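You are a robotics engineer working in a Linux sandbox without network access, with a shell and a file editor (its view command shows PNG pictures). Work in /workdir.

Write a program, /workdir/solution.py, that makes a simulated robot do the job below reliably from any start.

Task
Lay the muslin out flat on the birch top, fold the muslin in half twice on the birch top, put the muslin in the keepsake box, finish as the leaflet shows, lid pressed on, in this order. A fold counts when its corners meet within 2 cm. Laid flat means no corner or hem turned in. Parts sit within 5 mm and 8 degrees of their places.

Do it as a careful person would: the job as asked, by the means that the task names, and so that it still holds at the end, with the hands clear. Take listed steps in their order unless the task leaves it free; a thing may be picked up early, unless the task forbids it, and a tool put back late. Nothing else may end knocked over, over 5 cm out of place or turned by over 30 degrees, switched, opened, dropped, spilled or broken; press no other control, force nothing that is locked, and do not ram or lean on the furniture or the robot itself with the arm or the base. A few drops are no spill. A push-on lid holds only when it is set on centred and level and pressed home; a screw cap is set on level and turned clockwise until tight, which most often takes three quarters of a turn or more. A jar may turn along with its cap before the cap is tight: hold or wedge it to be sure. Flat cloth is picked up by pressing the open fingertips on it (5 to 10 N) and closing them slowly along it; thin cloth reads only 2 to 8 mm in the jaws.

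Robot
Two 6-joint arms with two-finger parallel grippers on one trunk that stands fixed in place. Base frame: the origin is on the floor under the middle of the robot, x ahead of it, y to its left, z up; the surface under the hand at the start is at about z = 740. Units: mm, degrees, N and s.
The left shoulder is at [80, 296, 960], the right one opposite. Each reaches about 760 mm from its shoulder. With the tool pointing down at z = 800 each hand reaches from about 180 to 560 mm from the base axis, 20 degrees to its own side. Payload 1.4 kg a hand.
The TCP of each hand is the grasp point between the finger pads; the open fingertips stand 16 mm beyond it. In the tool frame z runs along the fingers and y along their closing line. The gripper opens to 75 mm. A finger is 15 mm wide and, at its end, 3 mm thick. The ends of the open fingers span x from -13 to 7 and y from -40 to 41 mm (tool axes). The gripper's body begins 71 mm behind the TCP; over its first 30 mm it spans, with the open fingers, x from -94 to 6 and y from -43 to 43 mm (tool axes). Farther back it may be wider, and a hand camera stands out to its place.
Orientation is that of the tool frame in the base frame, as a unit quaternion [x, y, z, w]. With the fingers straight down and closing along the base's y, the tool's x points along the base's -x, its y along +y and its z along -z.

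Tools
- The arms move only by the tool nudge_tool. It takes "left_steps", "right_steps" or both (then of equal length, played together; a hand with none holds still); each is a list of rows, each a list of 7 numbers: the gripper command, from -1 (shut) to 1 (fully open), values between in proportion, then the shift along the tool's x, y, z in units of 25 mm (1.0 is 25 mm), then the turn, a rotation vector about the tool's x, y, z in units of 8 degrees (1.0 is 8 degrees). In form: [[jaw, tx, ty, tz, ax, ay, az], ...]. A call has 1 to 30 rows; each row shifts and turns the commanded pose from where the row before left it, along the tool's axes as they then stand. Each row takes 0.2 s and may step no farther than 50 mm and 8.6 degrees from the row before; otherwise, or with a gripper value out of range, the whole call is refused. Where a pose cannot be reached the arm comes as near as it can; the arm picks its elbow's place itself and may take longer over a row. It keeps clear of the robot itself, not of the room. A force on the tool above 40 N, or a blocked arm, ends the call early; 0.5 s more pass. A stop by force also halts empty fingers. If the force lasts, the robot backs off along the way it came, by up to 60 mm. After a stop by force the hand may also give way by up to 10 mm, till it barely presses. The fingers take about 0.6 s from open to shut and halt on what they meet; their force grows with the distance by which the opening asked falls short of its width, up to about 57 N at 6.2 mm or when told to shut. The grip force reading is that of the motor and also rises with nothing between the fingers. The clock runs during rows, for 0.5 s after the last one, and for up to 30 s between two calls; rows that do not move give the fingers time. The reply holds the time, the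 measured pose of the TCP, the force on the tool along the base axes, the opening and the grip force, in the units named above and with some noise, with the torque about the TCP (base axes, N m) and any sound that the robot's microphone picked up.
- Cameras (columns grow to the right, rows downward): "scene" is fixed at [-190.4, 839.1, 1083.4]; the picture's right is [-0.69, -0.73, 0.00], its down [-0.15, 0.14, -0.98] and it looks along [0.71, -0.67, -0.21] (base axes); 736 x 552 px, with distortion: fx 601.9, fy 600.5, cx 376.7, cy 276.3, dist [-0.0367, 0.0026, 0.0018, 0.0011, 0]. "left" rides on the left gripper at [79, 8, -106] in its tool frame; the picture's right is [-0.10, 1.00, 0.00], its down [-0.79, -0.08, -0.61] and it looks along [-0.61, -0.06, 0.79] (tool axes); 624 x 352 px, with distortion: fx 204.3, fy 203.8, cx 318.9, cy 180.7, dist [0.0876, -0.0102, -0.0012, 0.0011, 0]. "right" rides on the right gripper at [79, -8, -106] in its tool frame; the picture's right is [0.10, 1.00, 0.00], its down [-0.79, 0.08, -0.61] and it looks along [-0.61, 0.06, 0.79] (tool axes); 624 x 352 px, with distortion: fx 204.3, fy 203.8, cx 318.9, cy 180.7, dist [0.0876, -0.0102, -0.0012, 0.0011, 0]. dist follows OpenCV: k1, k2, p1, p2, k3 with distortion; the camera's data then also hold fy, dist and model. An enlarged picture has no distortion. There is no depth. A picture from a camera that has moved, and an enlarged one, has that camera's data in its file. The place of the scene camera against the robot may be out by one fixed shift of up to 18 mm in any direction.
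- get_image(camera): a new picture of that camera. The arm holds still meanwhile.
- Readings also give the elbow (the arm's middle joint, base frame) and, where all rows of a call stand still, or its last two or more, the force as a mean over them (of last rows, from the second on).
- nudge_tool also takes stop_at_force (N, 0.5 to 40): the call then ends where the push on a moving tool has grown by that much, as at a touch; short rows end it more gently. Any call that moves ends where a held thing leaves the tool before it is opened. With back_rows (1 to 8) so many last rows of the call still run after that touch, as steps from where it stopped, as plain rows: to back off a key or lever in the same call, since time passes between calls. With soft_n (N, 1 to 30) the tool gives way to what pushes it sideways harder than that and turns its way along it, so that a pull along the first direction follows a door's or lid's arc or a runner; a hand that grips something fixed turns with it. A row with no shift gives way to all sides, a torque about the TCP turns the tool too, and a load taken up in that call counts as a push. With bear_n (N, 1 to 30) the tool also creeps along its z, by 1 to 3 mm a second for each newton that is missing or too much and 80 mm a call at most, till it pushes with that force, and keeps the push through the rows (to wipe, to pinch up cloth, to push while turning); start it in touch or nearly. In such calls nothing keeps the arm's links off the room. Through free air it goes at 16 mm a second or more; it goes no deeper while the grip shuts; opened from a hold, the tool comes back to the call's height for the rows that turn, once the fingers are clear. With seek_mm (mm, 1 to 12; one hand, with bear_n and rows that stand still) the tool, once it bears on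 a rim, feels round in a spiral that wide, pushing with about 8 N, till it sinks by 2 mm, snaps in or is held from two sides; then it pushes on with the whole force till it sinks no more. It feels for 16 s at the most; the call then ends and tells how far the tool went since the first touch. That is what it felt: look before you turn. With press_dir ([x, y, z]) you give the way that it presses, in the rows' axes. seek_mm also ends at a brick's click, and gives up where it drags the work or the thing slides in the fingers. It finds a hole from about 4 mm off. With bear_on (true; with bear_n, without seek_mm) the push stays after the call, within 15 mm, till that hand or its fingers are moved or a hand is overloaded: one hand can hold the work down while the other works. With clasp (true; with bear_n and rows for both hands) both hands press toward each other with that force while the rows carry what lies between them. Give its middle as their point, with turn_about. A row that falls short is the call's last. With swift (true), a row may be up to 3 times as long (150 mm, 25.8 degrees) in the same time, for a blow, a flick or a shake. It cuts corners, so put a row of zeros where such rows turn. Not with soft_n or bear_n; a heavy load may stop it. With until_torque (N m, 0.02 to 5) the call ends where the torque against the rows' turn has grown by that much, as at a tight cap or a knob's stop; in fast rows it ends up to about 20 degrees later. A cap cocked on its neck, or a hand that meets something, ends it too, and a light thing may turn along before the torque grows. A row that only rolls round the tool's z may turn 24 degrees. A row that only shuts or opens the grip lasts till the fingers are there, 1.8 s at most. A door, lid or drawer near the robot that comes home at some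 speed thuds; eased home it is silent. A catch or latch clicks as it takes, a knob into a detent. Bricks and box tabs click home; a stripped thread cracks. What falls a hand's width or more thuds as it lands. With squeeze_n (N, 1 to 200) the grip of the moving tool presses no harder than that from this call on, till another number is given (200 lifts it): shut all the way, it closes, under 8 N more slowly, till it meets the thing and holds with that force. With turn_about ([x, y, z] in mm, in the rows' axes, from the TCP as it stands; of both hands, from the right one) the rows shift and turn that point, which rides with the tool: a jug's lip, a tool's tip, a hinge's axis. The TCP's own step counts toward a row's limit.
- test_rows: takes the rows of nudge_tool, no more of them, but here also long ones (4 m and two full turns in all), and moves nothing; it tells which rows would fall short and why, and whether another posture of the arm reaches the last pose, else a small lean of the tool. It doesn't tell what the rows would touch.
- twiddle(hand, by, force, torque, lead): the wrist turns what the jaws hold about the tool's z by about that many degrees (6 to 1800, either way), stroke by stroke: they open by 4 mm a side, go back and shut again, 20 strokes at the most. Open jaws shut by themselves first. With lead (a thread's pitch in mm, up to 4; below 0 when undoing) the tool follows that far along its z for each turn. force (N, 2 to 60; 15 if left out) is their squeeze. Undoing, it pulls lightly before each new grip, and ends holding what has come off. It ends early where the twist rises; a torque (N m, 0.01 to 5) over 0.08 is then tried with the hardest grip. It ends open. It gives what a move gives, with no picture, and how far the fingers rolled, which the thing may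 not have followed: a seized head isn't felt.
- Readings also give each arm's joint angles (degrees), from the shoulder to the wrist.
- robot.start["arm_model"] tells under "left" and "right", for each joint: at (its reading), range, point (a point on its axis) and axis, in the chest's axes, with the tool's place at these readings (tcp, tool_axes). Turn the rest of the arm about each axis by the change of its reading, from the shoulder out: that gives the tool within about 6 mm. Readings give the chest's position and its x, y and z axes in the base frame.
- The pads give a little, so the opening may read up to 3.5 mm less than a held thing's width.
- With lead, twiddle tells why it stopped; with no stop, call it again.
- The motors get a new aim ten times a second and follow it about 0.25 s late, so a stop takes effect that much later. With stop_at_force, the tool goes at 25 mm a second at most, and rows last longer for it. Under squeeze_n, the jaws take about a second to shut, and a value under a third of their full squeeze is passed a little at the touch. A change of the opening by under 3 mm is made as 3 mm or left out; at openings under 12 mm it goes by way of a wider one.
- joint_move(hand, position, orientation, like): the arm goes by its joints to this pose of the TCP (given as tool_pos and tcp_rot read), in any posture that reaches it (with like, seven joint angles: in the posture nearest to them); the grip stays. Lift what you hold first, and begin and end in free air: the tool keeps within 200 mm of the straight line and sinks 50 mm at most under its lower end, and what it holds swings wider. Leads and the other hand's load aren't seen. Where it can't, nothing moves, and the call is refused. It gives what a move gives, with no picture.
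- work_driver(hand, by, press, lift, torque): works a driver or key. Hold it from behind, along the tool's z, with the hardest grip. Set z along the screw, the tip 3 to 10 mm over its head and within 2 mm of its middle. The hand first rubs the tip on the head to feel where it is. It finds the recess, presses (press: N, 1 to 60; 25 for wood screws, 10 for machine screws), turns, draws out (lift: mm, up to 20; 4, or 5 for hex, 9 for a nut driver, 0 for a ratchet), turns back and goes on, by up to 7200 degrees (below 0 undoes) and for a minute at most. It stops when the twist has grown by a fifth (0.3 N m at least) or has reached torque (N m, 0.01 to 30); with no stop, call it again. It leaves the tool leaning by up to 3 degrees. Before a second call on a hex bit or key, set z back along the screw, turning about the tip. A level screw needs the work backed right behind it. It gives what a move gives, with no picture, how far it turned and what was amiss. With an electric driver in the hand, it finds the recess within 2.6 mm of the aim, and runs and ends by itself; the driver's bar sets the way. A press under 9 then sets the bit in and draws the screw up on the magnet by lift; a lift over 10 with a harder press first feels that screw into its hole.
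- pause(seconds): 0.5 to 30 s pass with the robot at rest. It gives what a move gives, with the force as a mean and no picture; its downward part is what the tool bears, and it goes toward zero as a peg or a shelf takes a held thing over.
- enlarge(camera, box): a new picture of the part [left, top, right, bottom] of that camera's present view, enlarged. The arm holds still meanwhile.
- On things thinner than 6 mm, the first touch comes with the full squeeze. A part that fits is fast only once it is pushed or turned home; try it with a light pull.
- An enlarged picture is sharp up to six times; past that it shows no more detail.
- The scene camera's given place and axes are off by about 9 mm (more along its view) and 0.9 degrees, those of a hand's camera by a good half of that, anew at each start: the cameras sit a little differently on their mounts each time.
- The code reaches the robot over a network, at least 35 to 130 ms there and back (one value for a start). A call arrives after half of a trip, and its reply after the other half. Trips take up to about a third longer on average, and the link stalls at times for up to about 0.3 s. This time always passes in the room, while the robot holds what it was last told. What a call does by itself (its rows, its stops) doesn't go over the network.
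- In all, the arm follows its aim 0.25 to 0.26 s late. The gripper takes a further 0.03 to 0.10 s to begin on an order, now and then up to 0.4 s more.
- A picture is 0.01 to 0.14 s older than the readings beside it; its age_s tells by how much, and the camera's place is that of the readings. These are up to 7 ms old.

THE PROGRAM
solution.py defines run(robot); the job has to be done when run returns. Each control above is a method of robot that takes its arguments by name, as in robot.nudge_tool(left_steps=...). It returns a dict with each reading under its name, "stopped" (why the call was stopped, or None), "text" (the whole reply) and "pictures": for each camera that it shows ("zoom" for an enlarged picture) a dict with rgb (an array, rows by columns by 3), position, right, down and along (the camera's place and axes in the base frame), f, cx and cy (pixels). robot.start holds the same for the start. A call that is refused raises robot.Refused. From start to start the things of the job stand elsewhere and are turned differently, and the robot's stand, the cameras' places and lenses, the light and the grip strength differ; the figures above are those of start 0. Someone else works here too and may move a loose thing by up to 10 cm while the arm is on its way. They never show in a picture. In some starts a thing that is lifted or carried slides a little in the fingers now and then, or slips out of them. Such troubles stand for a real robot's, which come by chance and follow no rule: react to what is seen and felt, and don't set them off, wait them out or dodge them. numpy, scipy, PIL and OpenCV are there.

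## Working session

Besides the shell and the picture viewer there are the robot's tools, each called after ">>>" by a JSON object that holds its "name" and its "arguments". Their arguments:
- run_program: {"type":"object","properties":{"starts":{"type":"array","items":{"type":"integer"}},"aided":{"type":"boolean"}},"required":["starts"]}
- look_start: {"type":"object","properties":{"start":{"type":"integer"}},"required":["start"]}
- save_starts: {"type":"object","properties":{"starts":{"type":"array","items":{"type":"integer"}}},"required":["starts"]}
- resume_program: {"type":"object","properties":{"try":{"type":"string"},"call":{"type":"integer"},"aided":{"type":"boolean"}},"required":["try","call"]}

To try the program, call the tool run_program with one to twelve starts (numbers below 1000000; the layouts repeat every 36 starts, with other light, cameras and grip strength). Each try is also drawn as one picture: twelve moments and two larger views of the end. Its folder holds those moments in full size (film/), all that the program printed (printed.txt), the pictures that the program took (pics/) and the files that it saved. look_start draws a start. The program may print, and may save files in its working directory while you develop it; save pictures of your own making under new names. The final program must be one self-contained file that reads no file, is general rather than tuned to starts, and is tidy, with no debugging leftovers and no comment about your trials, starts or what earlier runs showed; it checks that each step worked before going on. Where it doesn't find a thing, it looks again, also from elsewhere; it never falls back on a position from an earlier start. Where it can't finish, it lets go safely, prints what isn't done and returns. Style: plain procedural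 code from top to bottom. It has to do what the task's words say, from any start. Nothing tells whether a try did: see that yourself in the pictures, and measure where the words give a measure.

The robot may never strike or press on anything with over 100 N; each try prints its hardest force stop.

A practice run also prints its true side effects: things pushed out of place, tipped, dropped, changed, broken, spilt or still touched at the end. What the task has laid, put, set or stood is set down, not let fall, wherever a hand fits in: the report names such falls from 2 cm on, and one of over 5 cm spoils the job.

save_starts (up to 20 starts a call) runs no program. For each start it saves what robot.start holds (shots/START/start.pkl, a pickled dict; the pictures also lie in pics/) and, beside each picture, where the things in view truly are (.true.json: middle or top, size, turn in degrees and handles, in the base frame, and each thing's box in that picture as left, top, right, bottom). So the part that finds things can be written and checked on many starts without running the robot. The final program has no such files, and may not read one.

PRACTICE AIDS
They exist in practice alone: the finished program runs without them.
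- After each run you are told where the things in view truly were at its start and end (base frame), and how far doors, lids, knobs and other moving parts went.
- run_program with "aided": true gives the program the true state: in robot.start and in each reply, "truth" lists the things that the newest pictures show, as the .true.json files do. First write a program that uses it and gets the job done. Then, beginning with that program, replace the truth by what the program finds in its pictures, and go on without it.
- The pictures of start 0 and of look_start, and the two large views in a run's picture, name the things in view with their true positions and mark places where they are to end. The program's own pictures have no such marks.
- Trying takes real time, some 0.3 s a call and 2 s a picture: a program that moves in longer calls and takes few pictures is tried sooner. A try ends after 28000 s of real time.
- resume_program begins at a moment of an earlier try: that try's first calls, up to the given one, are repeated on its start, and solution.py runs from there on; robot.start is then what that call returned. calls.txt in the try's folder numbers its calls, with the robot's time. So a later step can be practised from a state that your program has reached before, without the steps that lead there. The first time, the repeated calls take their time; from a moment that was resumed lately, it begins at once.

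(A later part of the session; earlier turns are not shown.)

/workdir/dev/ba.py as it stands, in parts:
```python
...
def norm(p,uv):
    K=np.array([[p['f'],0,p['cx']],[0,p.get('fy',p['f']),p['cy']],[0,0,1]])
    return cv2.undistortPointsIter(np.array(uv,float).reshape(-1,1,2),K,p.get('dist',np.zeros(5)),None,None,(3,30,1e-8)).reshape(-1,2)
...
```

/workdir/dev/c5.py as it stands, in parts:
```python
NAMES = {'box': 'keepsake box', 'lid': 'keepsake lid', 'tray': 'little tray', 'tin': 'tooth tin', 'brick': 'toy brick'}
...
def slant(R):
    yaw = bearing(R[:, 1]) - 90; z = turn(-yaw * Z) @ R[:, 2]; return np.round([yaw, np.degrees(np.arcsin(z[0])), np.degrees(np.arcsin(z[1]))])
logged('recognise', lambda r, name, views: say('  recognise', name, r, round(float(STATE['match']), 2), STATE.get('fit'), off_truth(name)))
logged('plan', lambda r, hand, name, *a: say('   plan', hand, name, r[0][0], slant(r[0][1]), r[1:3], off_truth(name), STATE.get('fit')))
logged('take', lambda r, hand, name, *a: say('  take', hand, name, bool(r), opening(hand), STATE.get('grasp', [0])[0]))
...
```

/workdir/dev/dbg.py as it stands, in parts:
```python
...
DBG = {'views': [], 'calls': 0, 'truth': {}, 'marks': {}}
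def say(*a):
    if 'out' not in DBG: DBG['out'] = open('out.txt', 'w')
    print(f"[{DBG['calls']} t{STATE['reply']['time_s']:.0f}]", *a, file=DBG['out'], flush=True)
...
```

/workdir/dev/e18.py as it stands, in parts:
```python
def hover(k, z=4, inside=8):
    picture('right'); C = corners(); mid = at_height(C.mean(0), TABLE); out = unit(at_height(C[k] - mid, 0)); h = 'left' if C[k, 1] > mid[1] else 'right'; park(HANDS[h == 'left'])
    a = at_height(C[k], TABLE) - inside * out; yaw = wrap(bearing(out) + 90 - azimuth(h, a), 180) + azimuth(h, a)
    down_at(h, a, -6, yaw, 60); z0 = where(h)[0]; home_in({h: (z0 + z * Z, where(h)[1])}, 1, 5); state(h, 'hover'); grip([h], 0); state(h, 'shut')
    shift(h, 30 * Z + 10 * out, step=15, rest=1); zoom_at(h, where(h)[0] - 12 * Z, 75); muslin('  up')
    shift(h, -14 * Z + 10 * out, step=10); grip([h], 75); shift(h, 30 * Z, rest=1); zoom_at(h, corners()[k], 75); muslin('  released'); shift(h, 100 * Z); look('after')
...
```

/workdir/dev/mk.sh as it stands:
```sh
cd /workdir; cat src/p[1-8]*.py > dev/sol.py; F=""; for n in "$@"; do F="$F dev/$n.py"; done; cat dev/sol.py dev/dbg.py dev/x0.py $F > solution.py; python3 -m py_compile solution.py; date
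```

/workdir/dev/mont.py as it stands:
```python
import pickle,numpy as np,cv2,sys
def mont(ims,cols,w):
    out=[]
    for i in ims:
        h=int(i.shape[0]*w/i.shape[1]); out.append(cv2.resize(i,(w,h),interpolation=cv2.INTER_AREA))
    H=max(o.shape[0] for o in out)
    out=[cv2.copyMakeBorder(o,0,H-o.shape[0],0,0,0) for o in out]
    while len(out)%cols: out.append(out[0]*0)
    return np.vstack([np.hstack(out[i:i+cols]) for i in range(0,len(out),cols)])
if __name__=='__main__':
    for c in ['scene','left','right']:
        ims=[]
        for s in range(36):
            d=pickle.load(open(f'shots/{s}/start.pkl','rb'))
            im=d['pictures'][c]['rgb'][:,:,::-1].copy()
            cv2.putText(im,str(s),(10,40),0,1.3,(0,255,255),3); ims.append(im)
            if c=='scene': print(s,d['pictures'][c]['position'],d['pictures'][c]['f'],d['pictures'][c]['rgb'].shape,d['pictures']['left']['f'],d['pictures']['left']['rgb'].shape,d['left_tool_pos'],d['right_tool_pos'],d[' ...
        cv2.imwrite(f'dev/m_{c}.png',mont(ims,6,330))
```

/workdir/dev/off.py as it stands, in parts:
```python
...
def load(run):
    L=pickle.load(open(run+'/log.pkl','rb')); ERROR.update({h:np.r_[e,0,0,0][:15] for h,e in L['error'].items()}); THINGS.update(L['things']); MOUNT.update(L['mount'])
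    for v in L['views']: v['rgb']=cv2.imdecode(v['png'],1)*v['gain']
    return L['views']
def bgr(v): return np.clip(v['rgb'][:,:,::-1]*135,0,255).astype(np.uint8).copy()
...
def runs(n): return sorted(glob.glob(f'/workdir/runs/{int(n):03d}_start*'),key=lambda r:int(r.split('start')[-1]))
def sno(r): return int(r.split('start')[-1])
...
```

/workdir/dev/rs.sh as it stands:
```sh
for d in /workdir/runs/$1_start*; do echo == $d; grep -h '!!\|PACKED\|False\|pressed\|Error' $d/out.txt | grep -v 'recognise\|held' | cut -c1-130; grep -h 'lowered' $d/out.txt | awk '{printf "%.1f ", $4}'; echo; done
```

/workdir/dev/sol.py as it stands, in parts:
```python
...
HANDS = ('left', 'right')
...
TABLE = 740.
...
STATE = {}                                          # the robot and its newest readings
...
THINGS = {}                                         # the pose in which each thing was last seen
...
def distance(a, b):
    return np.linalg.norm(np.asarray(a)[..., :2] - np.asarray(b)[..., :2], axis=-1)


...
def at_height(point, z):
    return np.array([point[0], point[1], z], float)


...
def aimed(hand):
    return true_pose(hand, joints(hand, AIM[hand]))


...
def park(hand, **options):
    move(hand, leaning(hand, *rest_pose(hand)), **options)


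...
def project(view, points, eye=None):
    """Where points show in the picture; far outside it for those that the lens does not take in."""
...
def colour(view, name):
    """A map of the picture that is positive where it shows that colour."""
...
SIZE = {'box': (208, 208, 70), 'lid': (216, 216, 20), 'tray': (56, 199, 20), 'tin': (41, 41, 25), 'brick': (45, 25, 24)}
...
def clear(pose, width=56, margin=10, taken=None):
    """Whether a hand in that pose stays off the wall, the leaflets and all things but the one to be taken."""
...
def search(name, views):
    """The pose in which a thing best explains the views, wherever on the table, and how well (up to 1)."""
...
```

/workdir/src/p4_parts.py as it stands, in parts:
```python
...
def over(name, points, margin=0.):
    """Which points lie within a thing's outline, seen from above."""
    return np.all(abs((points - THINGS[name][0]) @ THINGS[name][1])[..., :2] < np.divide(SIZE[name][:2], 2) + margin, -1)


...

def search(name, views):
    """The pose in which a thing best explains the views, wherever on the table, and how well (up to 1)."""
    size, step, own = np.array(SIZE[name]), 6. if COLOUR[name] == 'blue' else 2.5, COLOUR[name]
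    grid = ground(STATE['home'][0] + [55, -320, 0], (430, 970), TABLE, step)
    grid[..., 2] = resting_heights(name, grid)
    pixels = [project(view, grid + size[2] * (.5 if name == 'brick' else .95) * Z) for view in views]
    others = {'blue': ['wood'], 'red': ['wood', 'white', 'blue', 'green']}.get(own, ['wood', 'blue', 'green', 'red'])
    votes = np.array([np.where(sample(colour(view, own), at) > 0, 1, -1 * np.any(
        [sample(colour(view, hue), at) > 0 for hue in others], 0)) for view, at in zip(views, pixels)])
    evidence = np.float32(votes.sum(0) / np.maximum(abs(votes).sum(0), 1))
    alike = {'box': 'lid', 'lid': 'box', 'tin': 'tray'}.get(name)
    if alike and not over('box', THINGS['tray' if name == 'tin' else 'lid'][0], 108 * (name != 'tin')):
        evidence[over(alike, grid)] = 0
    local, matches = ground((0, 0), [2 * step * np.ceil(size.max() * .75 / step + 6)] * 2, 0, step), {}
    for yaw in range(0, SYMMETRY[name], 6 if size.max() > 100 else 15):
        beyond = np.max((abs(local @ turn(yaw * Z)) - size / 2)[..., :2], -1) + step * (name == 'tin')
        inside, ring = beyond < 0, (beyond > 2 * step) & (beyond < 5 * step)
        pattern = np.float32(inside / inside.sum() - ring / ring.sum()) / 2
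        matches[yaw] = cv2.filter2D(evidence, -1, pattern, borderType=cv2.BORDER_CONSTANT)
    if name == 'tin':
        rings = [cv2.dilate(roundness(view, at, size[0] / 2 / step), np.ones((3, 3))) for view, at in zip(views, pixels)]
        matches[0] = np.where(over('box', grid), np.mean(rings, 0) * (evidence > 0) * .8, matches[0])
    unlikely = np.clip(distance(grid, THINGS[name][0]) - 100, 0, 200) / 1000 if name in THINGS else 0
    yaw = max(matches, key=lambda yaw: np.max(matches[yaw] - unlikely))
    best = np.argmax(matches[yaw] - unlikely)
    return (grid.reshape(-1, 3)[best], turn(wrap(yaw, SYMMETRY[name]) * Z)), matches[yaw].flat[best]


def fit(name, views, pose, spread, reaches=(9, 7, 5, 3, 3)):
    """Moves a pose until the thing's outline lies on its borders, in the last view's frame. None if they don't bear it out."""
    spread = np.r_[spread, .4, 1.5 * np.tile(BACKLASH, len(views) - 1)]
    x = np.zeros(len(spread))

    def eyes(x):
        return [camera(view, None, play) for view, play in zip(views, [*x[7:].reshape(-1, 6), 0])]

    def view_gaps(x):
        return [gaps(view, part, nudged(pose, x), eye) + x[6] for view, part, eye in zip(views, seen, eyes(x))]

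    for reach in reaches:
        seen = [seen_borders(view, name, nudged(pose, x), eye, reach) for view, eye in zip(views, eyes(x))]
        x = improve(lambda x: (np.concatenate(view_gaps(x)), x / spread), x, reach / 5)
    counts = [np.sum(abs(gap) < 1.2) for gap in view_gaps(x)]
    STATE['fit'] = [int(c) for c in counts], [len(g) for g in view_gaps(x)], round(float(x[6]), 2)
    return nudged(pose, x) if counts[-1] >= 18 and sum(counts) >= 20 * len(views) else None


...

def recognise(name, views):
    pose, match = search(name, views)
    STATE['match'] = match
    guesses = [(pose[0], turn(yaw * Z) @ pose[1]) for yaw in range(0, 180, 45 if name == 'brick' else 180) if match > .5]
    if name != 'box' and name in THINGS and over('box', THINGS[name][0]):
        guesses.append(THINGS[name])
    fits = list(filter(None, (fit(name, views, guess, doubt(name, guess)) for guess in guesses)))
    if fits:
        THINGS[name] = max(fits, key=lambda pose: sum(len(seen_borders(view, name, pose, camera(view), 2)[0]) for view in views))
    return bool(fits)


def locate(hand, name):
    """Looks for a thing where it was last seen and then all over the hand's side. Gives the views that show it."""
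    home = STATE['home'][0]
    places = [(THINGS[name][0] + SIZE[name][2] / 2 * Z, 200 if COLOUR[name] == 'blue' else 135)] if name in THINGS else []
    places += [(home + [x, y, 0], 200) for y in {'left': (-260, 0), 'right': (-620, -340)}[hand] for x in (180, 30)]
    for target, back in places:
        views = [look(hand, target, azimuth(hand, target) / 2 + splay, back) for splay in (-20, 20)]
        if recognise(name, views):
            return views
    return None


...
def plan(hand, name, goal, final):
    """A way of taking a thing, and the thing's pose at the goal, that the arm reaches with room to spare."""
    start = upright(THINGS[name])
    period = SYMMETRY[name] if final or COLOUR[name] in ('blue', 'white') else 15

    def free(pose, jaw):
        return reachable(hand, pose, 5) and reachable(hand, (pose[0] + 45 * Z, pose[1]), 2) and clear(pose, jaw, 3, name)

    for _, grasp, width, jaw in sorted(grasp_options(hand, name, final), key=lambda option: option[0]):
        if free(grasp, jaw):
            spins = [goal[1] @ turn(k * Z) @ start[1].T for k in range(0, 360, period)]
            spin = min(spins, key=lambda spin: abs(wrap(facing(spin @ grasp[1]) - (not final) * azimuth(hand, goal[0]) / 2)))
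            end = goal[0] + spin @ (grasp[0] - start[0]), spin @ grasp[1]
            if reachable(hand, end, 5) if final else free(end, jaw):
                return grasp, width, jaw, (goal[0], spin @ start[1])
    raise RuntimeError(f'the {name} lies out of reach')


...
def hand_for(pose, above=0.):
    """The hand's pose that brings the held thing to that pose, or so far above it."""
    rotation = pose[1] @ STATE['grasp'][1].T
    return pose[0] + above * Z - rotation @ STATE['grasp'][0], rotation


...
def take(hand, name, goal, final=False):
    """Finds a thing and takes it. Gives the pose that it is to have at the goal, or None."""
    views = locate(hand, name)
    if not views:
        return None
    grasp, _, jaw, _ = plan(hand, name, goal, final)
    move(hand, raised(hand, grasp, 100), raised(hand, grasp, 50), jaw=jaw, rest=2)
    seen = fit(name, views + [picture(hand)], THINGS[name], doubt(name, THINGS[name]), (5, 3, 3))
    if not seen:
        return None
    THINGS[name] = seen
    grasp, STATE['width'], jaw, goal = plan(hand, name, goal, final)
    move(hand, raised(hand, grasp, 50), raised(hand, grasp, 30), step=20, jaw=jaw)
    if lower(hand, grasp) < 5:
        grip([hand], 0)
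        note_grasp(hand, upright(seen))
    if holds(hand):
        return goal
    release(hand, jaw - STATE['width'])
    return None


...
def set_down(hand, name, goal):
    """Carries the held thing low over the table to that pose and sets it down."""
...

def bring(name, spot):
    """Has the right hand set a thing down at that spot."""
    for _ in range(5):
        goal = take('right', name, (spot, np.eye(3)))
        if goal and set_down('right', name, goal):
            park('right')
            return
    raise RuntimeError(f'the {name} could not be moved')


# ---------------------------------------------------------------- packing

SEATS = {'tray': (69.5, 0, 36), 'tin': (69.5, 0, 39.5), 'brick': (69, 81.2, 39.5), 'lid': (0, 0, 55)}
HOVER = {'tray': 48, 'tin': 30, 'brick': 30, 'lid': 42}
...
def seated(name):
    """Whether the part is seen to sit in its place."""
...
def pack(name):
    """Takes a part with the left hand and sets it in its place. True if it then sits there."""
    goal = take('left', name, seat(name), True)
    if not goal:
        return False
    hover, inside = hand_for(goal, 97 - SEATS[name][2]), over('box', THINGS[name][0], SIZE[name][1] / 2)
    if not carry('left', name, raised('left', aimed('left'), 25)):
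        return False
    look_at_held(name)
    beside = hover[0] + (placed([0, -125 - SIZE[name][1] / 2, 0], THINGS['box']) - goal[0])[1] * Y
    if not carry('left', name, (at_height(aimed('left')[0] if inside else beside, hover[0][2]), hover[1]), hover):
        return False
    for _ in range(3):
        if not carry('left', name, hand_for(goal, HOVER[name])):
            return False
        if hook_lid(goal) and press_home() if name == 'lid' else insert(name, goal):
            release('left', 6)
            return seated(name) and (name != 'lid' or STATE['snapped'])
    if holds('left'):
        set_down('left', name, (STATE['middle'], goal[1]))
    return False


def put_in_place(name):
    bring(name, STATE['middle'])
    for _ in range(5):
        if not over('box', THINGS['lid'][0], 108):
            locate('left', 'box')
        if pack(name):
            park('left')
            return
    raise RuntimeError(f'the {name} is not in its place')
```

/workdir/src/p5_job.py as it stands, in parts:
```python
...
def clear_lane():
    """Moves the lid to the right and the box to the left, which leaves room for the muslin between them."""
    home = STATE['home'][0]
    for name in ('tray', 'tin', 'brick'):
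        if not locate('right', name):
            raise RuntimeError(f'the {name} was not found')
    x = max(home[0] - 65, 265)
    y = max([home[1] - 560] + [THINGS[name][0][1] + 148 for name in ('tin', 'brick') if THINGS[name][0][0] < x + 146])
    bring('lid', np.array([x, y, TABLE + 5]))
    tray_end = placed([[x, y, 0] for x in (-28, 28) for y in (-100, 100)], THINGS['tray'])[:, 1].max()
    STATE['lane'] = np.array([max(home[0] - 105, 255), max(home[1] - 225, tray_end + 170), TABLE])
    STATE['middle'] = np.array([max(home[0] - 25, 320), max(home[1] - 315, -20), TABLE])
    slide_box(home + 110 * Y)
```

View /workdir/dev/a.png

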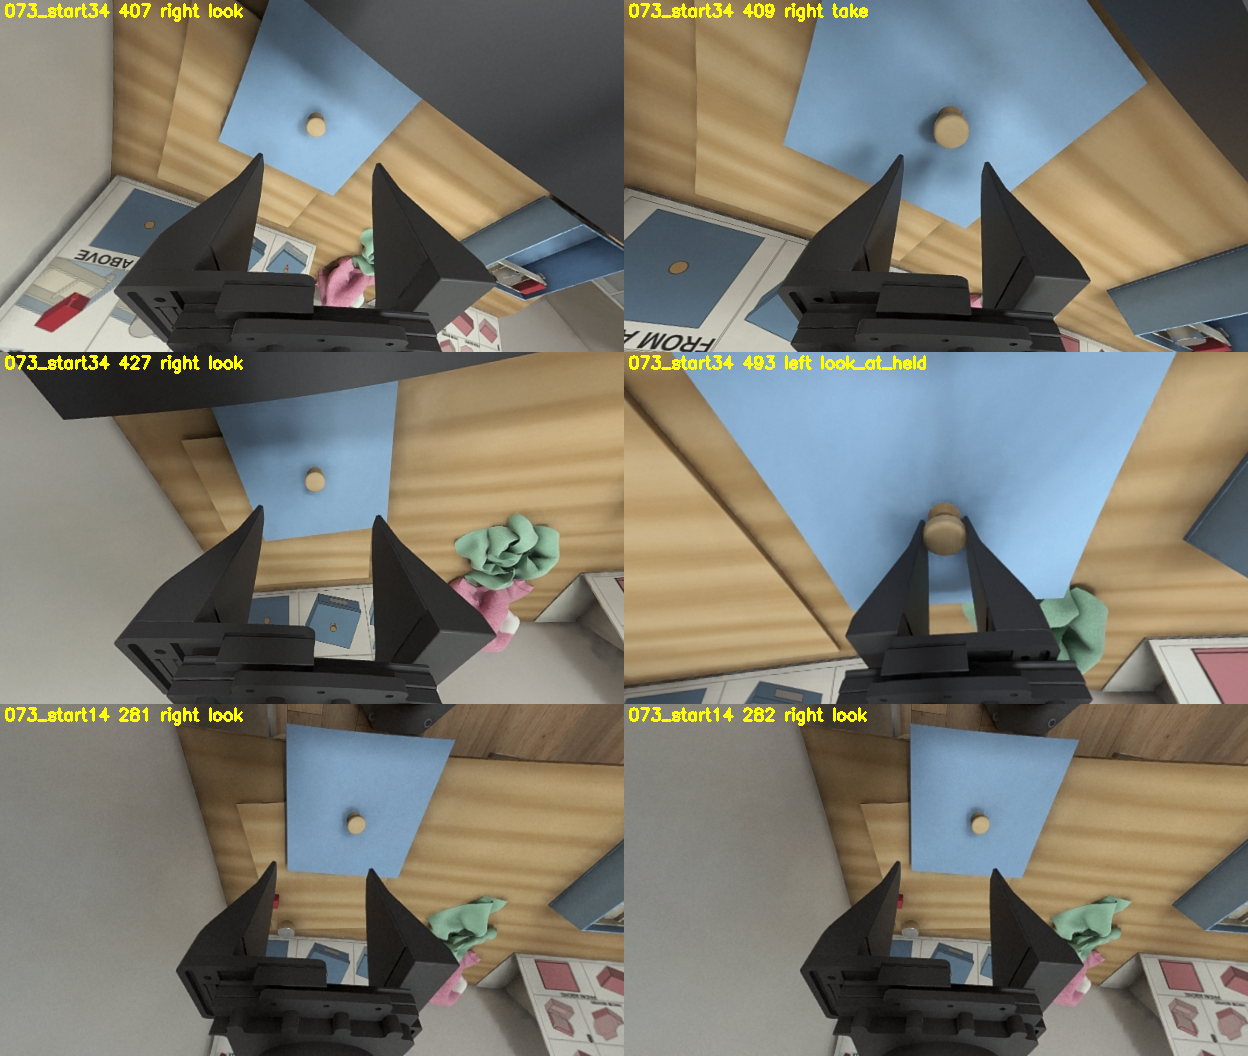

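```bash
cd /workdir/dev; cat > t50.py <<'E'
from off import *
exec(open('c5.py').read().split('def logged')[0]); DBG={}
r='../runs/073_start14'; V=load(r); STATE.update(pickle.load(open(r+'/log.pkl','rb'))['state']); ims=[]
for c in (48,52):
    vs=[v for v in V if c-3<v['call']<=c][-2:]; THINGS.clear(); THINGS.update(vs[0]['things']); DBG['truth']=V[-1]['truth']
    pose,m=search('tin',vs); print(pose[0],m)
    for v in vs:
        im=bgr(v).copy(); im[colour(v,'grey')>0]=(im[colour(v,'grey')>0]*.5+[120,0,120]).astype(np.uint8)
        for p,col in ((pose[0]+24*Z,(0,0,255)),(np.array([608,-354,770.]),(0,255,0))): cv2.circle(im,tuple(np.int32(np.clip(project(v,p),-99,999))),14,col,1)
        ims.append(im)
cv2.imwrite('a.png',mont(ims,2,624))
E
python3 t50.py; grep -h 'recognise tin\|recognise tray\|recognise brick' ../runs/07[123]*/out.txt | awk '{c=substr($1,2)+0; if (c<66) print $4,$5,$6}' | sort | uniq -c | awk '{printf "%s;", $0}' | tr -s ' '
```

```text
[449.8 168.2 743. ] 0.659343421459198
[632.3 220.7 743. ] 0.5550504922866821
 4 brick False 0.21; 1 brick False 0.8; 1 brick False 0.82; 1 brick False 0.9; 2 brick False 0.91; 1 brick True 0.78; 1 brick True 0.79; 2 brick True 0.8; 2 brick True 0.81; 2 brick True 0.92; 2 brick True 0.94; 3 brick True 0.95; 2 brick True 0.96; 1 brick True 0.98; 4 brick True 0.99; 2 brick True 1.0; 1 tin False 0.56; 1 tin False 0.66; 1 tin True 0.58; 1 tin True 0.67; 1 tin True 0.68; 1 tin True 0.69; 1 tin True 0.7; 1 tin True 0.71; 3 tin True 0.79; 1 tin True 0.82; 2 tin True 0.83; 3 tin True 0.84; 1 tin True 0.86; 3 tin True 0.87; 3 tin True 0.88; 2 tray True 0.77; 1 tray True 0.81; 1 tray True 0.82; 3 tray True 0.87; 1 tray True 0.88; 1 tray True 0.89; 4 tray True 0.91; 2 tray True 0.92; 4 tray True 0.94; 3 tray True 0.95;
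```

View /workdir/dev/a.png

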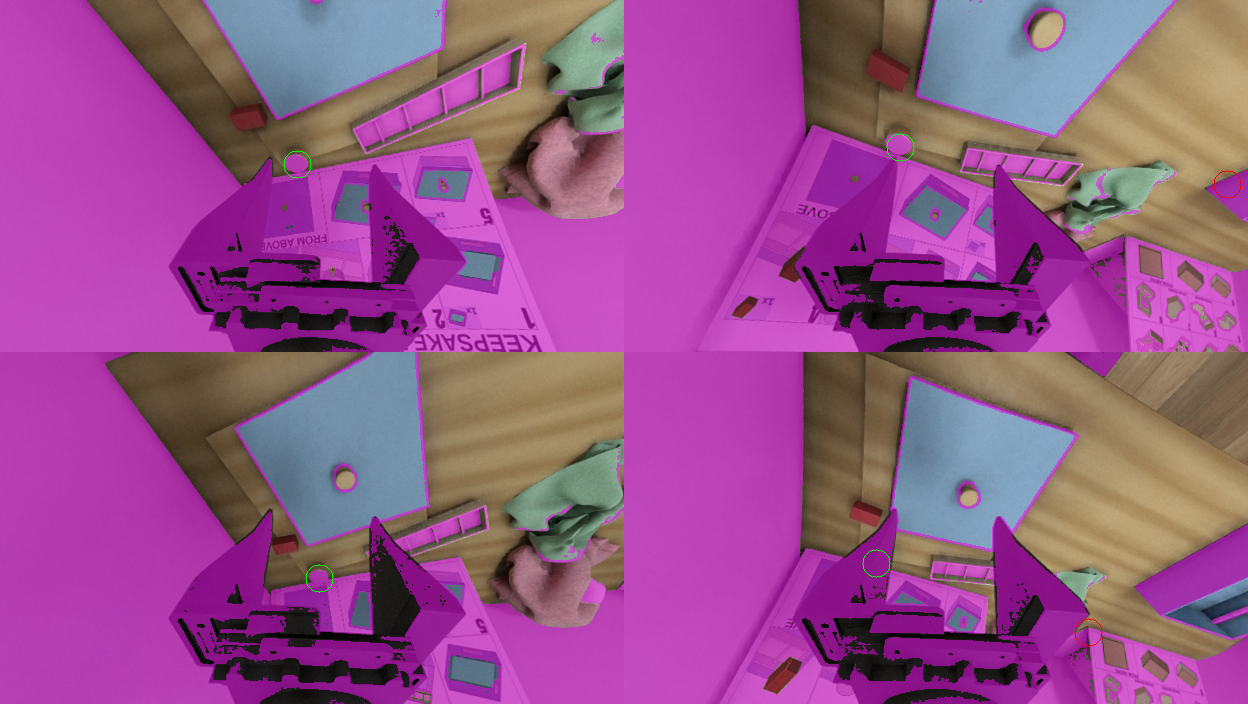

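```bash
cd /workdir && python3 - <<'E'
p='src/p4_parts.py'; s=open(p).read()
s=s.replace('''def search(name, views):
    """The pose in which a thing best explains the views, wherever on the table, and how well (up to 1)."""''','''def search(name, views, target):
    """The pose in which a thing best explains the views, best near target, and how well (up to 1)."""''')
s=s.replace("np.clip(distance(grid, THINGS[name][0]) - 100, 0, 200) / 1000 if name in THINGS else 0","np.maximum(distance(grid, target) - 120, 0) / 700")
s=s.replace("def recognise(name, views):\n    pose, match = search(name, views)","def recognise(name, views, target):\n    pose, match = search(name, views, target)")
s=s.replace("if recognise(name, views):","if recognise(name, views, target):")
s=s.replace("counts[-1] >= 18 and sum","counts[-1] >= 18 and min(counts) >= 8 and sum")
s=s.replace("""    raise RuntimeError(f'the {name} lies out of reach')
""","""    return None
""")
s=s.replace('''    if not views:
        return None
    grasp, _, jaw, _ = plan(hand, name, goal, final)
''','''    way = views and plan(hand, name, goal, final)
    if not way:
        return None
    grasp, _, jaw, _ = way
''')
s=s.replace('''    grasp, STATE['width'], jaw, goal = plan(hand, name, goal, final)
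''','''    grasp, STATE['width'], jaw, goal = plan(hand, name, goal, final) or way
''')
a=s.index("def bring"); b=s.index("# ---------------------------------------------------------------- packing")
s=s[:a]+'''def bring(name, spot):
    """Sets a thing down at that spot, with the hand on its side or else with the other one."""
    for attempt in range(7):
        hand = HANDS[(THINGS[name][0][1] < STATE['middle'][1] + 50) != (attempt % 3 == 2)]
        goal = take(hand, name, (spot, np.eye(3)))
        done = goal and set_down(hand, name, goal)
        park(hand)
        if done:
            return
    raise RuntimeError(f'the {name} could not be moved')


'''+s[b:]
s=s.replace("SEATS = {'tray': (69.5,","SEATS = {'tray': (70.8,")
s=s.replace("hover, inside = hand_for(goal, 97 - SEATS[name][2]), over('box', THINGS[name][0], SIZE[name][1] / 2)","hover = hand_for(goal, 97 - SEATS[name][2])")
s=s.replace("(at_height(aimed('left')[0] if inside else beside, hover[0][2]), hover[1])","(beside, hover[1])")
a=s.index("def put_in_place")
s=s[:a]+'''def put_in_place(name):
    for _ in range(6):
        if distance(THINGS[name][0], STATE['middle']) > 40:
            bring(name, STATE['middle'])
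        locate('left', 'box')
        done = pack(name) or over('box', THINGS[name][0]) and name != 'lid' and seated(name)
        park('left')
        if done:
            return
    raise RuntimeError(f'the {name} is not in its place')
'''
open(p,'w').write(s)
p='src/p5_job.py'; s=open(p).read()
s=s.replace("""    STATE['middle'] = np.array([max(home[0] - 25, 320), max(home[1] - 315, -20), TABLE])
""","").replace("""    for name in ('tray', 'tin', 'brick'):
        if not locate""","""    STATE['middle'] = np.array([max(home[0] - 25, 320), max(home[1] - 315, -20), TABLE])
    for name in ('tray', 'tin', 'brick'):
        if not locate""")
open(p,'w').write(s)
p='dev/c5.py'; s=open(p).read()
s=s.replace("lambda r, name, views:","lambda r, name, *a:").replace("say('   plan', hand, name, r[0][0], slant(r[0][1]), r[1:3],","say('   plan', hand, name, r and (r[0][0], slant(r[0][1]), r[1:3]),")
open(p,'w').write(s)
E
sed -i "s/grep -v 'recognise\\\\|held'/grep -v 'recognise\\\\|    held'/" dev/rs.sh; bash dev/mk.sh x1 c5 e40; cd dev; cat > t51.py <<'E'
from off import *
exec(open('c5.py').read().split('def logged')[0]); DBG={}
for n in (71,72,73):
  for r in runs(n):
    V=load(r); STATE.update(pickle.load(open(r+'/log.pkl','rb'))['state']); L=[i for i,v in enumerate(V) if v['tag'][-1]=='look' and 'locate' in v['tag'] and v['hand']=='right']
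    i=L[0]; THINGS.clear(); THINGS.update(V[i]['things']); DBG['truth']=V[-1]['truth'] ; out=[]
    T0={}
    for v in V[:L[6]]: T0.update(v['truth'])
    DBG['truth']=T0
    for name in ('tray','tin','brick'):
        ok=recognise(name,V[i:i+2],STATE['home'][0]+[180,-620,0]); out.append(f"{name} {ok} {STATE['match']:.2f} {np.linalg.norm((THINGS[name][0]-T0[NAMES[name]]['centre'])[:2]) if ok else 0:.0f}")
    if n!=72: print(sno(r),out)
E
python3 t51.py
```

```text
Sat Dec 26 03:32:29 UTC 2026
5 ['tray True 0.91 6', 'tin True 0.88 6', 'brick True 0.81 4']
7 ['tray True 0.87 4', 'tin True 0.84 4', 'brick False 0.91 0']
8 ['tray True 0.81 4', 'tin True 0.86 6', 'brick True 0.91 4']
23 ['tray True 0.94 4', 'tin True 0.83 5', 'brick False 0.21 0']
26 ['tray True 0.77 7', 'tin True 0.70 6', 'brick True 0.95 5']
33 ['tray True 0.92 4', 'tin True 0.89 4', 'brick False 0.82 0']
34 ['tray True 0.95 2', 'tin True 0.79 2', 'brick True 0.99 1']
35 ['tray True 0.94 6', 'tin True 0.68 5', 'brick False 0.21 0']
3 ['tray True 0.89 3', 'tin True 0.86 4', 'brick True 0.80 4']
7 ['tray True 0.88 4', 'tin True 0.85 4', 'brick False 0.91 0']
14 ['tray True 0.87 5', 'tin True 0.59 7', 'brick True 0.99 5']
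15 ['tray True 0.91 3', 'tin True 0.70 2', 'brick True 0.99 4']
24 ['tray True 0.91 4', 'tin True 0.84 5', 'brick True 0.92 5']
34 ['tray True 0.95 2', 'tin True 0.79 2', 'brick True 0.99 1']
```

```bash
cd /workdir && cat dev/c4.py dev/e26.py dev/e33.py dev/x1.py dev/x0.py; cat dev/st3.py dev/vl2.py dev/vl3.py dev/off.py
```

```text
def lid_aside():
    box = THINGS['box'][0]; picture('right'); pos = at_height(T('keepsake lid'), THINGS['lid'][0][2]); rot = THINGS['lid'][1]; yaw = wrap(bearing(rot[:, 0]), 90)
    x = max(box[0] - 65, 265); y = box[1] - 560
    for n in ('toy brick', 'tooth tin'):
        if T(n)[0] < x + 108 + 38: y = max(y, T(n)[1] + 108 + 40)
    for _ in range(2):
        pose = pitched('right', pos + 25 * Z, (10 + yaw / 2) if x > 290 else 82 + yaw)
        move('right', raised('right', pose, 45), jaw=55); picture('right'); pos = at_height(T('keepsake lid'), pos[2])
    home_in({'right': raised('right', pose, 45)}, 3)
    move('right', pose, step=20); home_in({'right': pose}); grip(['right'], 0)
    goal = np.array([x, y, pose[0][2]]), turn(-yaw * Z) @ pose[1]
    move('right', raised('right', pose, 40), raised('right', goal, 40), step=25); home_in({'right': raised('right', goal, 40)}, 4)
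    shift('right', -48 * Z, step=15); grip(['right'], 55); shift('right', 60 * Z); say('lid', goal[0], T('keepsake lid'), DBG['truth']['keepsake lid']['yaw'])
    THINGS['lid'] = at_height(goal[0], 746), np.eye(3)
def prepare(robot):
    begin(robot); calibrate(); STATE['home'] = THINGS['box']; b = THINGS['box'][0]; STATE['misses'] = 0
    THINGS['tray'] = at_height(T('little tray'), 746), turn(wrap(DBG['truth']['little tray']['yaw'] + 90, 180) * Z)
    y = max(b[1] - 225, placed([[-28, 100, 0], [28, 100, 0]], THINGS['tray'])[:, 1].max() + 170)
    STATE['lane'] = np.array([max(b[0] - 105, 255), y, TABLE])
    for _ in range(3):
        lid_aside(); park('right'); picture('right')
        if distance(T('keepsake lid'), THINGS['lid'][0]) < 15: break
        THINGS['lid'] = THINGS['lid'][0], turn(DBG['truth']['keepsake lid']['yaw'] * Z)
    pass; slide_box(np.array([b[0], y + 288, TABLE])); park('left')
def grips(): return [(opening(h), STATE['reply'][h + '_grip_force']) for h in HANDS]
def logged(name, after=None):
    f = globals()[name]
    def g(*a, **k):
        r = f(*a, **k); (after or (lambda r, *a, **k: say(' ', name, '->', r, [x for x in a if isinstance(x, (tuple, bool, int, float, np.floating))])))(r, *a, **k); return r
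    globals()[name] = g
def _seen(r):
    views, edge = r; STATE['n'] = STATE.get('n', -1) + 1; muslin('look %d' % STATE['n']); mark('look%d' % STATE['n'])
    say('   area %.2f' % spread(edge), 'size', rectangle(edge)[1], *(('gaps', np.array([c[2] for c in corners(edge).values()]).round(), 'off', off_square(edge)) if is_square(edge) or STATE.get('folding') else ('tips', [(t[0][:2].round().astype(int).tolist(), round(float(t[2]), 1)) for t in tips(views, edge)])))
logged('see_muslin', _seen)
logged('pinch', lambda r, p, *a, **k: say('  pinch', r, grips(), *[(q[0].round(), round(bearing(-q[1][:, 0])), round(np.degrees(np.arccos(-q[1][2, 2])))) for q in p.values()]))
logged('hang', lambda r, *a: (say('  span %.0f' % span(), grips()), muslin('hang')))
logged('best_pair', lambda r, *a: say('  side', r[1]))
for n in ('shake_out', 'pull_corner', 'fetch_muslin', 'fold_once', 'fold_again', 'smooth_corner', 'stow_muslin'):
    if n in globals(): logged(n)
_grip = grip
def grip(hands, *w, **k):
    _grip(hands, *w, **k)
    if w[-1] == 0: say('   shut', [opening(h) for h in hands])
def meet(tag):
    C = np.array(DBG['truth']['muslin']['own_corners']); D = np.linalg.norm(C[:, None] - C, axis=-1); muslin(tag); say('MEET', tag, D[np.triu_indices(4, 1)].round())
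def off_square(edge):
    C = np.array(DBG['truth']['muslin']['own_corners']); return np.array([np.linalg.norm(C - c[0] - Z, axis=1).min() for c in corners(edge).values()]).round()
logged('press_down', lambda r, hands: say('   pressed', [(round(where(h)[0][2] - 756), round(aimed(h)[0][2] - where(h)[0][2])) for h in hands]))
def main(robot):
    s = start_no(robot); prepare(robot); i = [0, 8, 22, 26, 31, 29, 14, 5, 15, 33].index(s)
    STATE.update(stroke=(4, 0)[i // 2 % 2], tries=16, trail=(1, -1)[i % 2], inset=(46, 54, 62)[i % 3]); say('variant', STATE['stroke'], STATE['trail'], STATE['inset'])
    edge = flatten(); say('FLAT'); mark('flat'); STATE['folding'] = 1
    for name, f in (('once', fold_once), ('twice', fold_again)):
        for _ in range(3):
            before = spread(edge); ok = f(edge); views, edge = see_muslin()
            if ok or spread(edge) < before * .9: break
        meet(name); mark(name)
    for _ in range(3):
        if stow_muslin(edge): break
        views, edge = see_muslin()
    move('left', leaning('left', placed([-20, 0, 200], THINGS['box']), downward(0, 10)), jaw=75, rest=2); picture('left'); meet('stowed'); mark('stowed')
def main(robot):
    restore(robot, BLOB); v = variant([(8, .44, (46, 18, 9, .5)), (8, .4, (46, 18, 12, .62)), (8, .44, (54, 22, 9, .62)), (8, .4, (46, 18, 7, .5))]); say('variant', v); STATE.update(folding=1, scoop=v[0], extra=3, part=v[1], stow=v[2])
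    picture('left'); park('right'); slide_box(THINGS['box'][0] + 50 * Y); views, edge = see_muslin(); meet('start')
    fold_again(edge); views, edge = see_muslin(); meet('twice'); mark('twice')
    stow_muslin(edge)
    move('left', leaning('left', placed([0, 0, 200], THINGS['box']), downward(0, 15)), jaw=75, rest=2); zoom_at('left', placed([-20, 0, 10], THINGS['box']), 130); meet('stowed'); mark('stowed'); say(T('keepsake box'))
def start_no(robot):
    return STARTS[round(float(robot.start['pictures']['scene']['position'][0]), 1)]
def T(name): return np.array(DBG['truth'][name]['centre'])
STARTS = {-190.4: 0, -1076.1: 1, -183.2: 2, -150.0: 3, 141.5: 4, 91.3: 5, 145.1: 6, -69.2: 7, 124.0: 8, -431.3: 9, -166.3: 10, 167.9: 11, -263.1: 12, -59.2: 13, -333.3: 14, -29.3: 15, -257.6: 16, 33.6: 17, -447.9: 18, 11.2: 19, -254.6: 20, -1.5: 21, -322.0: 22, 37.2: 23, -107.8: 24, -93.2: 25, -201.4: 26, -19.9: 27, -260.4: 28, 120.2: 29, 113.9: 30, 21.8: 31, 89.6: 32, -731.4: 33, 38.0: 34, -196.0: 35}
import re,sys,glob
for f in sorted([f for r in sys.argv[1].split(',') for f in glob.glob(f'/workdir/runs/{int(r):03d}_start*/out.txt')],key=lambda f:int(f.split('start')[-1].split('/')[0])):
    s=f.split('start')[-1].split('/')[0]; o=[]
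    for l in open(f):
        if '!!' in l: o.append('!'+('S' if 'left the' in l else 'F' if 'force' in l else 'R' if 'as far' in l or 'short' in l else '?'))
        elif ' look ' in l and 'muslin' in l: o.append(l.split('look ')[1].split()[0]+':'+l.split(') ')[-1].split()[0][1:])
        elif ' gaps ' in l: o.append('g'+l.split('gaps')[1].split('off')[0].replace('.','').replace('[ ','[').replace('  ',' ').strip().replace(' ',','))
        elif 'take_end' in l: o.append(('T' if 'True' in l else 't')+('n' if ' -1 ' in l else 'f')+''.join(c for c,w in (('<','left'),('>','right')) if w in l))
        elif 'smooth_corner' in l: o.append('S'+('n' if '(-1' in l else 'f')+('<' if 'left' in l else '>'))
        elif 'fold_' in l or 'stow_' in l: o.append('F' if 'True' in l else 'f')
        elif 'variant' in l: o.append('('+l.split('variant ')[1].strip()+')')
        elif '  pinch False' in l: o.append('x')
        elif '  side' in l: o.append('s'+l.split()[-1][:-2])
        elif 'shake_out ->' in l: o.append(('L' if 'True' in l else 'l')+('-' if '[-1' in l else ''))
        elif 'pull_corner ->' in l: o.append(('C' if '-> True' in l else 'c')+('h' if 'True]' in l else ''))
        elif 'MEET' in l: o.append(l.split('MEET')[1].strip().replace('. ',' '))
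        elif 'fetch' in l or 'FLAT' in l or 'Error' in l or 'fold_' in l: o.append(' '.join(l.split()[2:5]))
    print(s,' '.join(o))
from off import *
# vl2.py RUN s:k,s:k,... N [size]   enlarged top views of single looks, both cameras
ims=[]; N=int(sys.argv[3]); S=int(sys.argv[4]) if len(sys.argv)>4 else 340
for sk in sys.argv[2].split(','):
    s,k=map(int,sk.split(':')); r=f'../runs/{int(sys.argv[1]):03d}_start{s}'; V=load(r); O=[v for v in V if 'see_muslin' in v['tag']]
    m=O[2*k+1]['truth']['muslin']; mid=np.array(m['centre']); st=S/680
    a,b=(top(v,mid,(S,S),745,st) for v in O[2*k:2*k+2]); ya=camera(O[2*k])[0][1]; 
    im=np.where(((a.max(2)>70)&((np.arange(681)[None]<340)|(b.max(2)<70)))[...,None],a,b).copy()
    im=np.clip((im.astype(float)-60)*1.5,0,255).astype(np.uint8)
    px=lambda p:(int(340-(p[1]-mid[1])/st),int(340-(p[0]-mid[0])/st))
    for j,c in enumerate(m['own_corners']): cv2.circle(im,px(c),3,(0,0,255),-1); cv2.putText(im,f'{j}/{c[2]-740:.0f}',px(c),0,.7,(0,0,255),2)
    cv2.putText(im,f"{s}.{k} {m.get('lies_open')}",(4,32),0,1.2,(0,255,255),3); ims.append(im)
cv2.imwrite('a.png',mont(ims,N,1380//N))
from off import *
# vl3.py RUN s:a:b,s:a:b N   sequence of looks, with the pinch places
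import re
ims=[]; N=int(sys.argv[3])
for sk in sys.argv[2].split(','):
    s,A,B=map(int,sk.split(':')); r=f'../runs/{int(sys.argv[1]):03d}_start{s}'; V=load(r); O=[v for v in V if 'see_muslin' in v['tag']]
    STATE.update(pickle.load(open(r+'/log.pkl','rb'))['state']); mid=lane(170); P={}; n=-1
    for l in open(r+'/out.txt'):
        if ' look ' in l and 'muslin' in l: n=int(l.split('look ')[1].split()[0])
        if '  pinch ' in l: P[n]=('True' in l,[[float(x) for x in m] for m in re.findall(r'array\(\[ *(-?[\d.]+), *(-?[\d.]+), *[\d.]+\]\), (-?\d+)',l)])
    for k in range(A,min(B,len(O)//2)):
        m=O[2*k+1]['truth']['muslin']; a,b=(top(v,mid,(480,480),743) for v in O[2*k:2*k+2])
        im=np.where(((a.max(2)>70)&((np.arange(481)[None]<240)|(b.max(2)<70)))[...,None],a,b).copy(); im=np.clip((im.astype(float)-40)*1.3,0,255).astype(np.uint8)
        px=lambda p:(int(240-(p[1]-mid[1])),int(240-(p[0]-mid[0])))
        for j,c in enumerate(m['own_corners']): cv2.circle(im,px(c),4,(0,0,255),-1); cv2.putText(im,f'{j}',px(c),0,1,(0,0,255),2)
        ok,ps=P.get(k,(0,[]))
        for x,y,w in ps: cv2.line(im,px(np.array([x,y,0])+19*heading(w+90)),px(np.array([x,y,0])-19*heading(w+90)),(255,0,0) if ok else (255,0,255),4)
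        cv2.putText(im,f"{s}.{k} {m.get('lies_open')}",(4,470),0,1.2,(0,255,255),3); ims.append(im)
cv2.imwrite("a.png",mont(ims,N,1380//N))
import sys,pickle,json,glob; sys.path.insert(0,'/workdir/dev')
import sol
from sol import *
from mont import mont
np.set_printoptions(precision=1,suppress=True,linewidth=220)
def truth(s):
    T={}
    for c in ['scene','left','right']:
        for t in json.load(open(f'/workdir/shots/{s%36}/pics/000_{c}.true.json'))['things']: T.setdefault(t['name'],t)
    return T
def load(run):
    L=pickle.load(open(run+'/log.pkl','rb')); ERROR.update({h:np.r_[e,0,0,0][:15] for h,e in L['error'].items()}); THINGS.update(L['things']); MOUNT.update(L['mount'])
    for v in L['views']: v['rgb']=cv2.imdecode(v['png'],1)*v['gain']
    return L['views']
def bgr(v): return np.clip(v['rgb'][:,:,::-1]*135,0,255).astype(np.uint8).copy()
def top(v,mid=(440,50),size=(400,400),z=743,step=1):
    u=project(v,ground(mid,size,z,step)).astype(np.float32); return cv2.remap(bgr(v),u[...,0],u[...,1],cv2.INTER_LINEAR)[::-1,::-1].copy()
def label(im,t): cv2.putText(im,str(t),(4,16),0,.55,(0,255,255),2); return im
def runs(n): return sorted(glob.glob(f'/workdir/runs/{int(n):03d}_start*'),key=lambda r:int(r.split('start')[-1]))
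def sno(r): return int(r.split('start')[-1])
def load10(r):
    V=load(r); e,t=pickle.load(open(r+'/cal.pkl','rb')); ERROR.update(e); THINGS.update(t); return V
```

```bash
cd /workdir/dev && python3 st3.py 43 | cut -c1-700; python3 vl3.py 43 26:0:12,33:0:8,22:0:5 5
```

```text
0 (4 1 46) 0:.21 s-1 L 1:.61 s-1 L 2:.87 s-1 L 3:.98 g[7,5,4,7] FLAT F 4:.51 g[3,3,4,5] once [269 273   9   7 270 274.] F 5:.27 g[1,11,2,10] twice [22 20 55  2 50 50.] F stowed [47 56 82 11 37 34.]
5 (0 -1 54) 0:.21 s-1 x l 1:.22 s-1 L 2:.62 s-1 !R !R L 3:.58 s-1 L 4:.95 g[7,15,3,9] Sn> 5:.9 g[5,1,8,5] L 6:.95 g[7,6,7,7] FLAT F 7:.5 g[3,5,5,5] once [269 276   6  22 263 271.] F 8:.24 g[2,15,-2,6] twice [47 51 19 23 29 38.] F stowed [85 52 27 34 60 31.]
8 (4 -1 54) 0:.22 s-1 L 1:.71 s-1 L 2:.74 s-1 L 3:.9 g[23,21,13,5] Sn< Sn> Sf< 4:.92 g[13,-5,2,5] x l 5:.93 g[19,-3,3,6] L 6:.84 s-1 L 7:.91 g[4,4,4,-1] L 8:.89 g[15,4,7,6] L 9:.92 g[5,5,2,2] L 10:.87 s-1 L 11:.89 g[5,6,3,1] L 12:.87 s-1 L 13:.94 g[7,3,12,7] Sf< 14:.94 g[6,7,-2,4] FLAT F 15:.48 g[8,11,4,4] once [274 277  18  14 264 266.] F 16:.24 g[1,11,8,11] twice [ 33  81  25  50  53 101.] F stowed [ 75 109  17  50  92 125.]
14 (0 1 46) 0:.22 s-1 x l 1:.22 s-1 x l 2:.22 s-1 L 3:.67 s-1 L 4:.97 g[14,3,4,5] Sn< 5:.93 g[0,2,2,9] L 6:.97 g[5,7,4,1] FLAT x f 7:.91 g[4,8,6,7] x f 8:.86 g[4,10,4,10] F 9:.49 g[7,5,20,3] once [ 37 277 262 256 248  52.] F 10:.26 g[5,18,10,-1] twice [53 71 36 45 19 54.] F stowed [70 45 29 59 42 38.]
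15 (4 1 62) 0:.24 s-1 x l 1:.26 s-1 L 2:.43 s-1 L 3:.41 s-1 !R L 4:.69 s-1 L 5:.75 s-1 L 6:.96 g[10,4,13,10] Sn< !R Sf> Sf> !R Sf> Sf> !? Sf< Sf> 7:.91 g[3,-0,9,15] L 8:.94 g[4,8,2,6] FLAT F 9:.5 g[1,6,6,5] once [ 14 280 265 273 258  28.] F 10:.26 g[4,11,5,9] twice [24 20 33 13 33 36.] F stowed [21  4 39 24 41 36.]
22 (0 1 62) 0:.23 s-1 L 1:.54 s1 L 2:.71 s-1 !S L 3:.97 g[2,9,14,5] Sn> Sf< 4:.93 g[-0,-3,13,4] L 5:.89 g[5,-1,-1,1] L 6:.81 s-1 L 7:.89 s-1 L 8:.86 s-1 L 9:.96 g[10,3,3,7] FLAT F 10:.51 g[4,4,3,5] once [268 274   8  10 270 275.] F 11:.26 g[-1,11,3,6] twice [23 27 18 18 17 15.] F stowed [41 24 41 18 35 28.]
26 !R (0 -1 46) 0:.21 s-1 x l 1:.24 s-1 x l 2:.25 s-1 L 3:.4 s-1 x l 4:.43 s-1 x l 5:.47 s-1 L 6:.49 s-1 L 7:.74 s-1 L 8:.8 s-1 L 9:.74 s-1 L 10:.68 s-1 L 11:.75 s-1 L 12:.76 s-1 L 13:.8 s-1 L 14:.76 s-1 L 15:.7 s-1 L flatten(); say('FLAT'); mark('flat'); muslin does not muslin does not
29 (4 -1 62) 0:.24 s1 L 1:.55 s1 L 2:.8 s-1 L 3:.84 g[2,4,4,5] L 4:.96 g[9,2,0,26] Sf> 5:.96 g[10,1,-0,25] L 6:.81 s-1 L 7:.96 g[13,1,0,27] Sn< Sf> 8:.92 g[3,-3,-1,29] L 9:.86 g[0,7,2,0] x l 10:.86 g[5,8,3,3] L 11:.96 g[15,-1,0,26] Sn< Sf> 12:.92 g[-4,-3,0,31] L 13:.95 g[3,27,2,-1] Sn> 14:.91 g[2,7,7,-3] L 15:.95 g[9,-1,-0,3] FLAT F 16:.51 g[1,22,4,2] once [ 25 282 261 266 244  24.] F 17:.26 g[13,5,11,17] twice [10 30 29 34 30  9.] F stowed [15 54 12 47 24 55.]
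31 (4 1 54) 0:.23 s-1 L 1:.9 g[-23,,6,,9,,7] Sf< 2:.94 g[-0,8,-3,4] L 3:.96 g[11,14,5,4] Sn< !R !R Sn> 4:.9 g[-4,9,0,11] L 5:.96 g[17,8,4,11] Sn< Sf> 6:.94 g[7,2,1,11] L 7:.85 s-1 L 8:.98 g[15,3,3,11] Sn< Sf> 9:.94 g[8,0,1,7] FLAT x f 10:.93 g[10,9,2,9] F 11:.51 g[6,2,4,8] once [270 268  11   5 271 269.] F 12:.26 g[2,5,-3,16] twice [19 13 42  8 25 31.] F stowed [15 14 34  3 23 26.]
33 (4 -1 46) 0:.27 s-1 L 1:.6 s1 L 2:.61 s1 L 3:.59 s-1 x l 4:.58 s1 L 5:.42 s-1 fetch_muslin -> None 6:.31 s-1 L 7:.67 s1 L 8:.68 s1 L 9:.67 s1 L 10:.75 s-1 L 11:.89 g[10,-4,8,15] Sf> 12:.89 g[9,-4,8,15] s-1 L 13:.86 s-1 L 14:.87 g[7,5,3,10] s1 L 15:.82 s1 L flatten(); say('FLAT'); mark('flat'); muslin does not muslin does not
```

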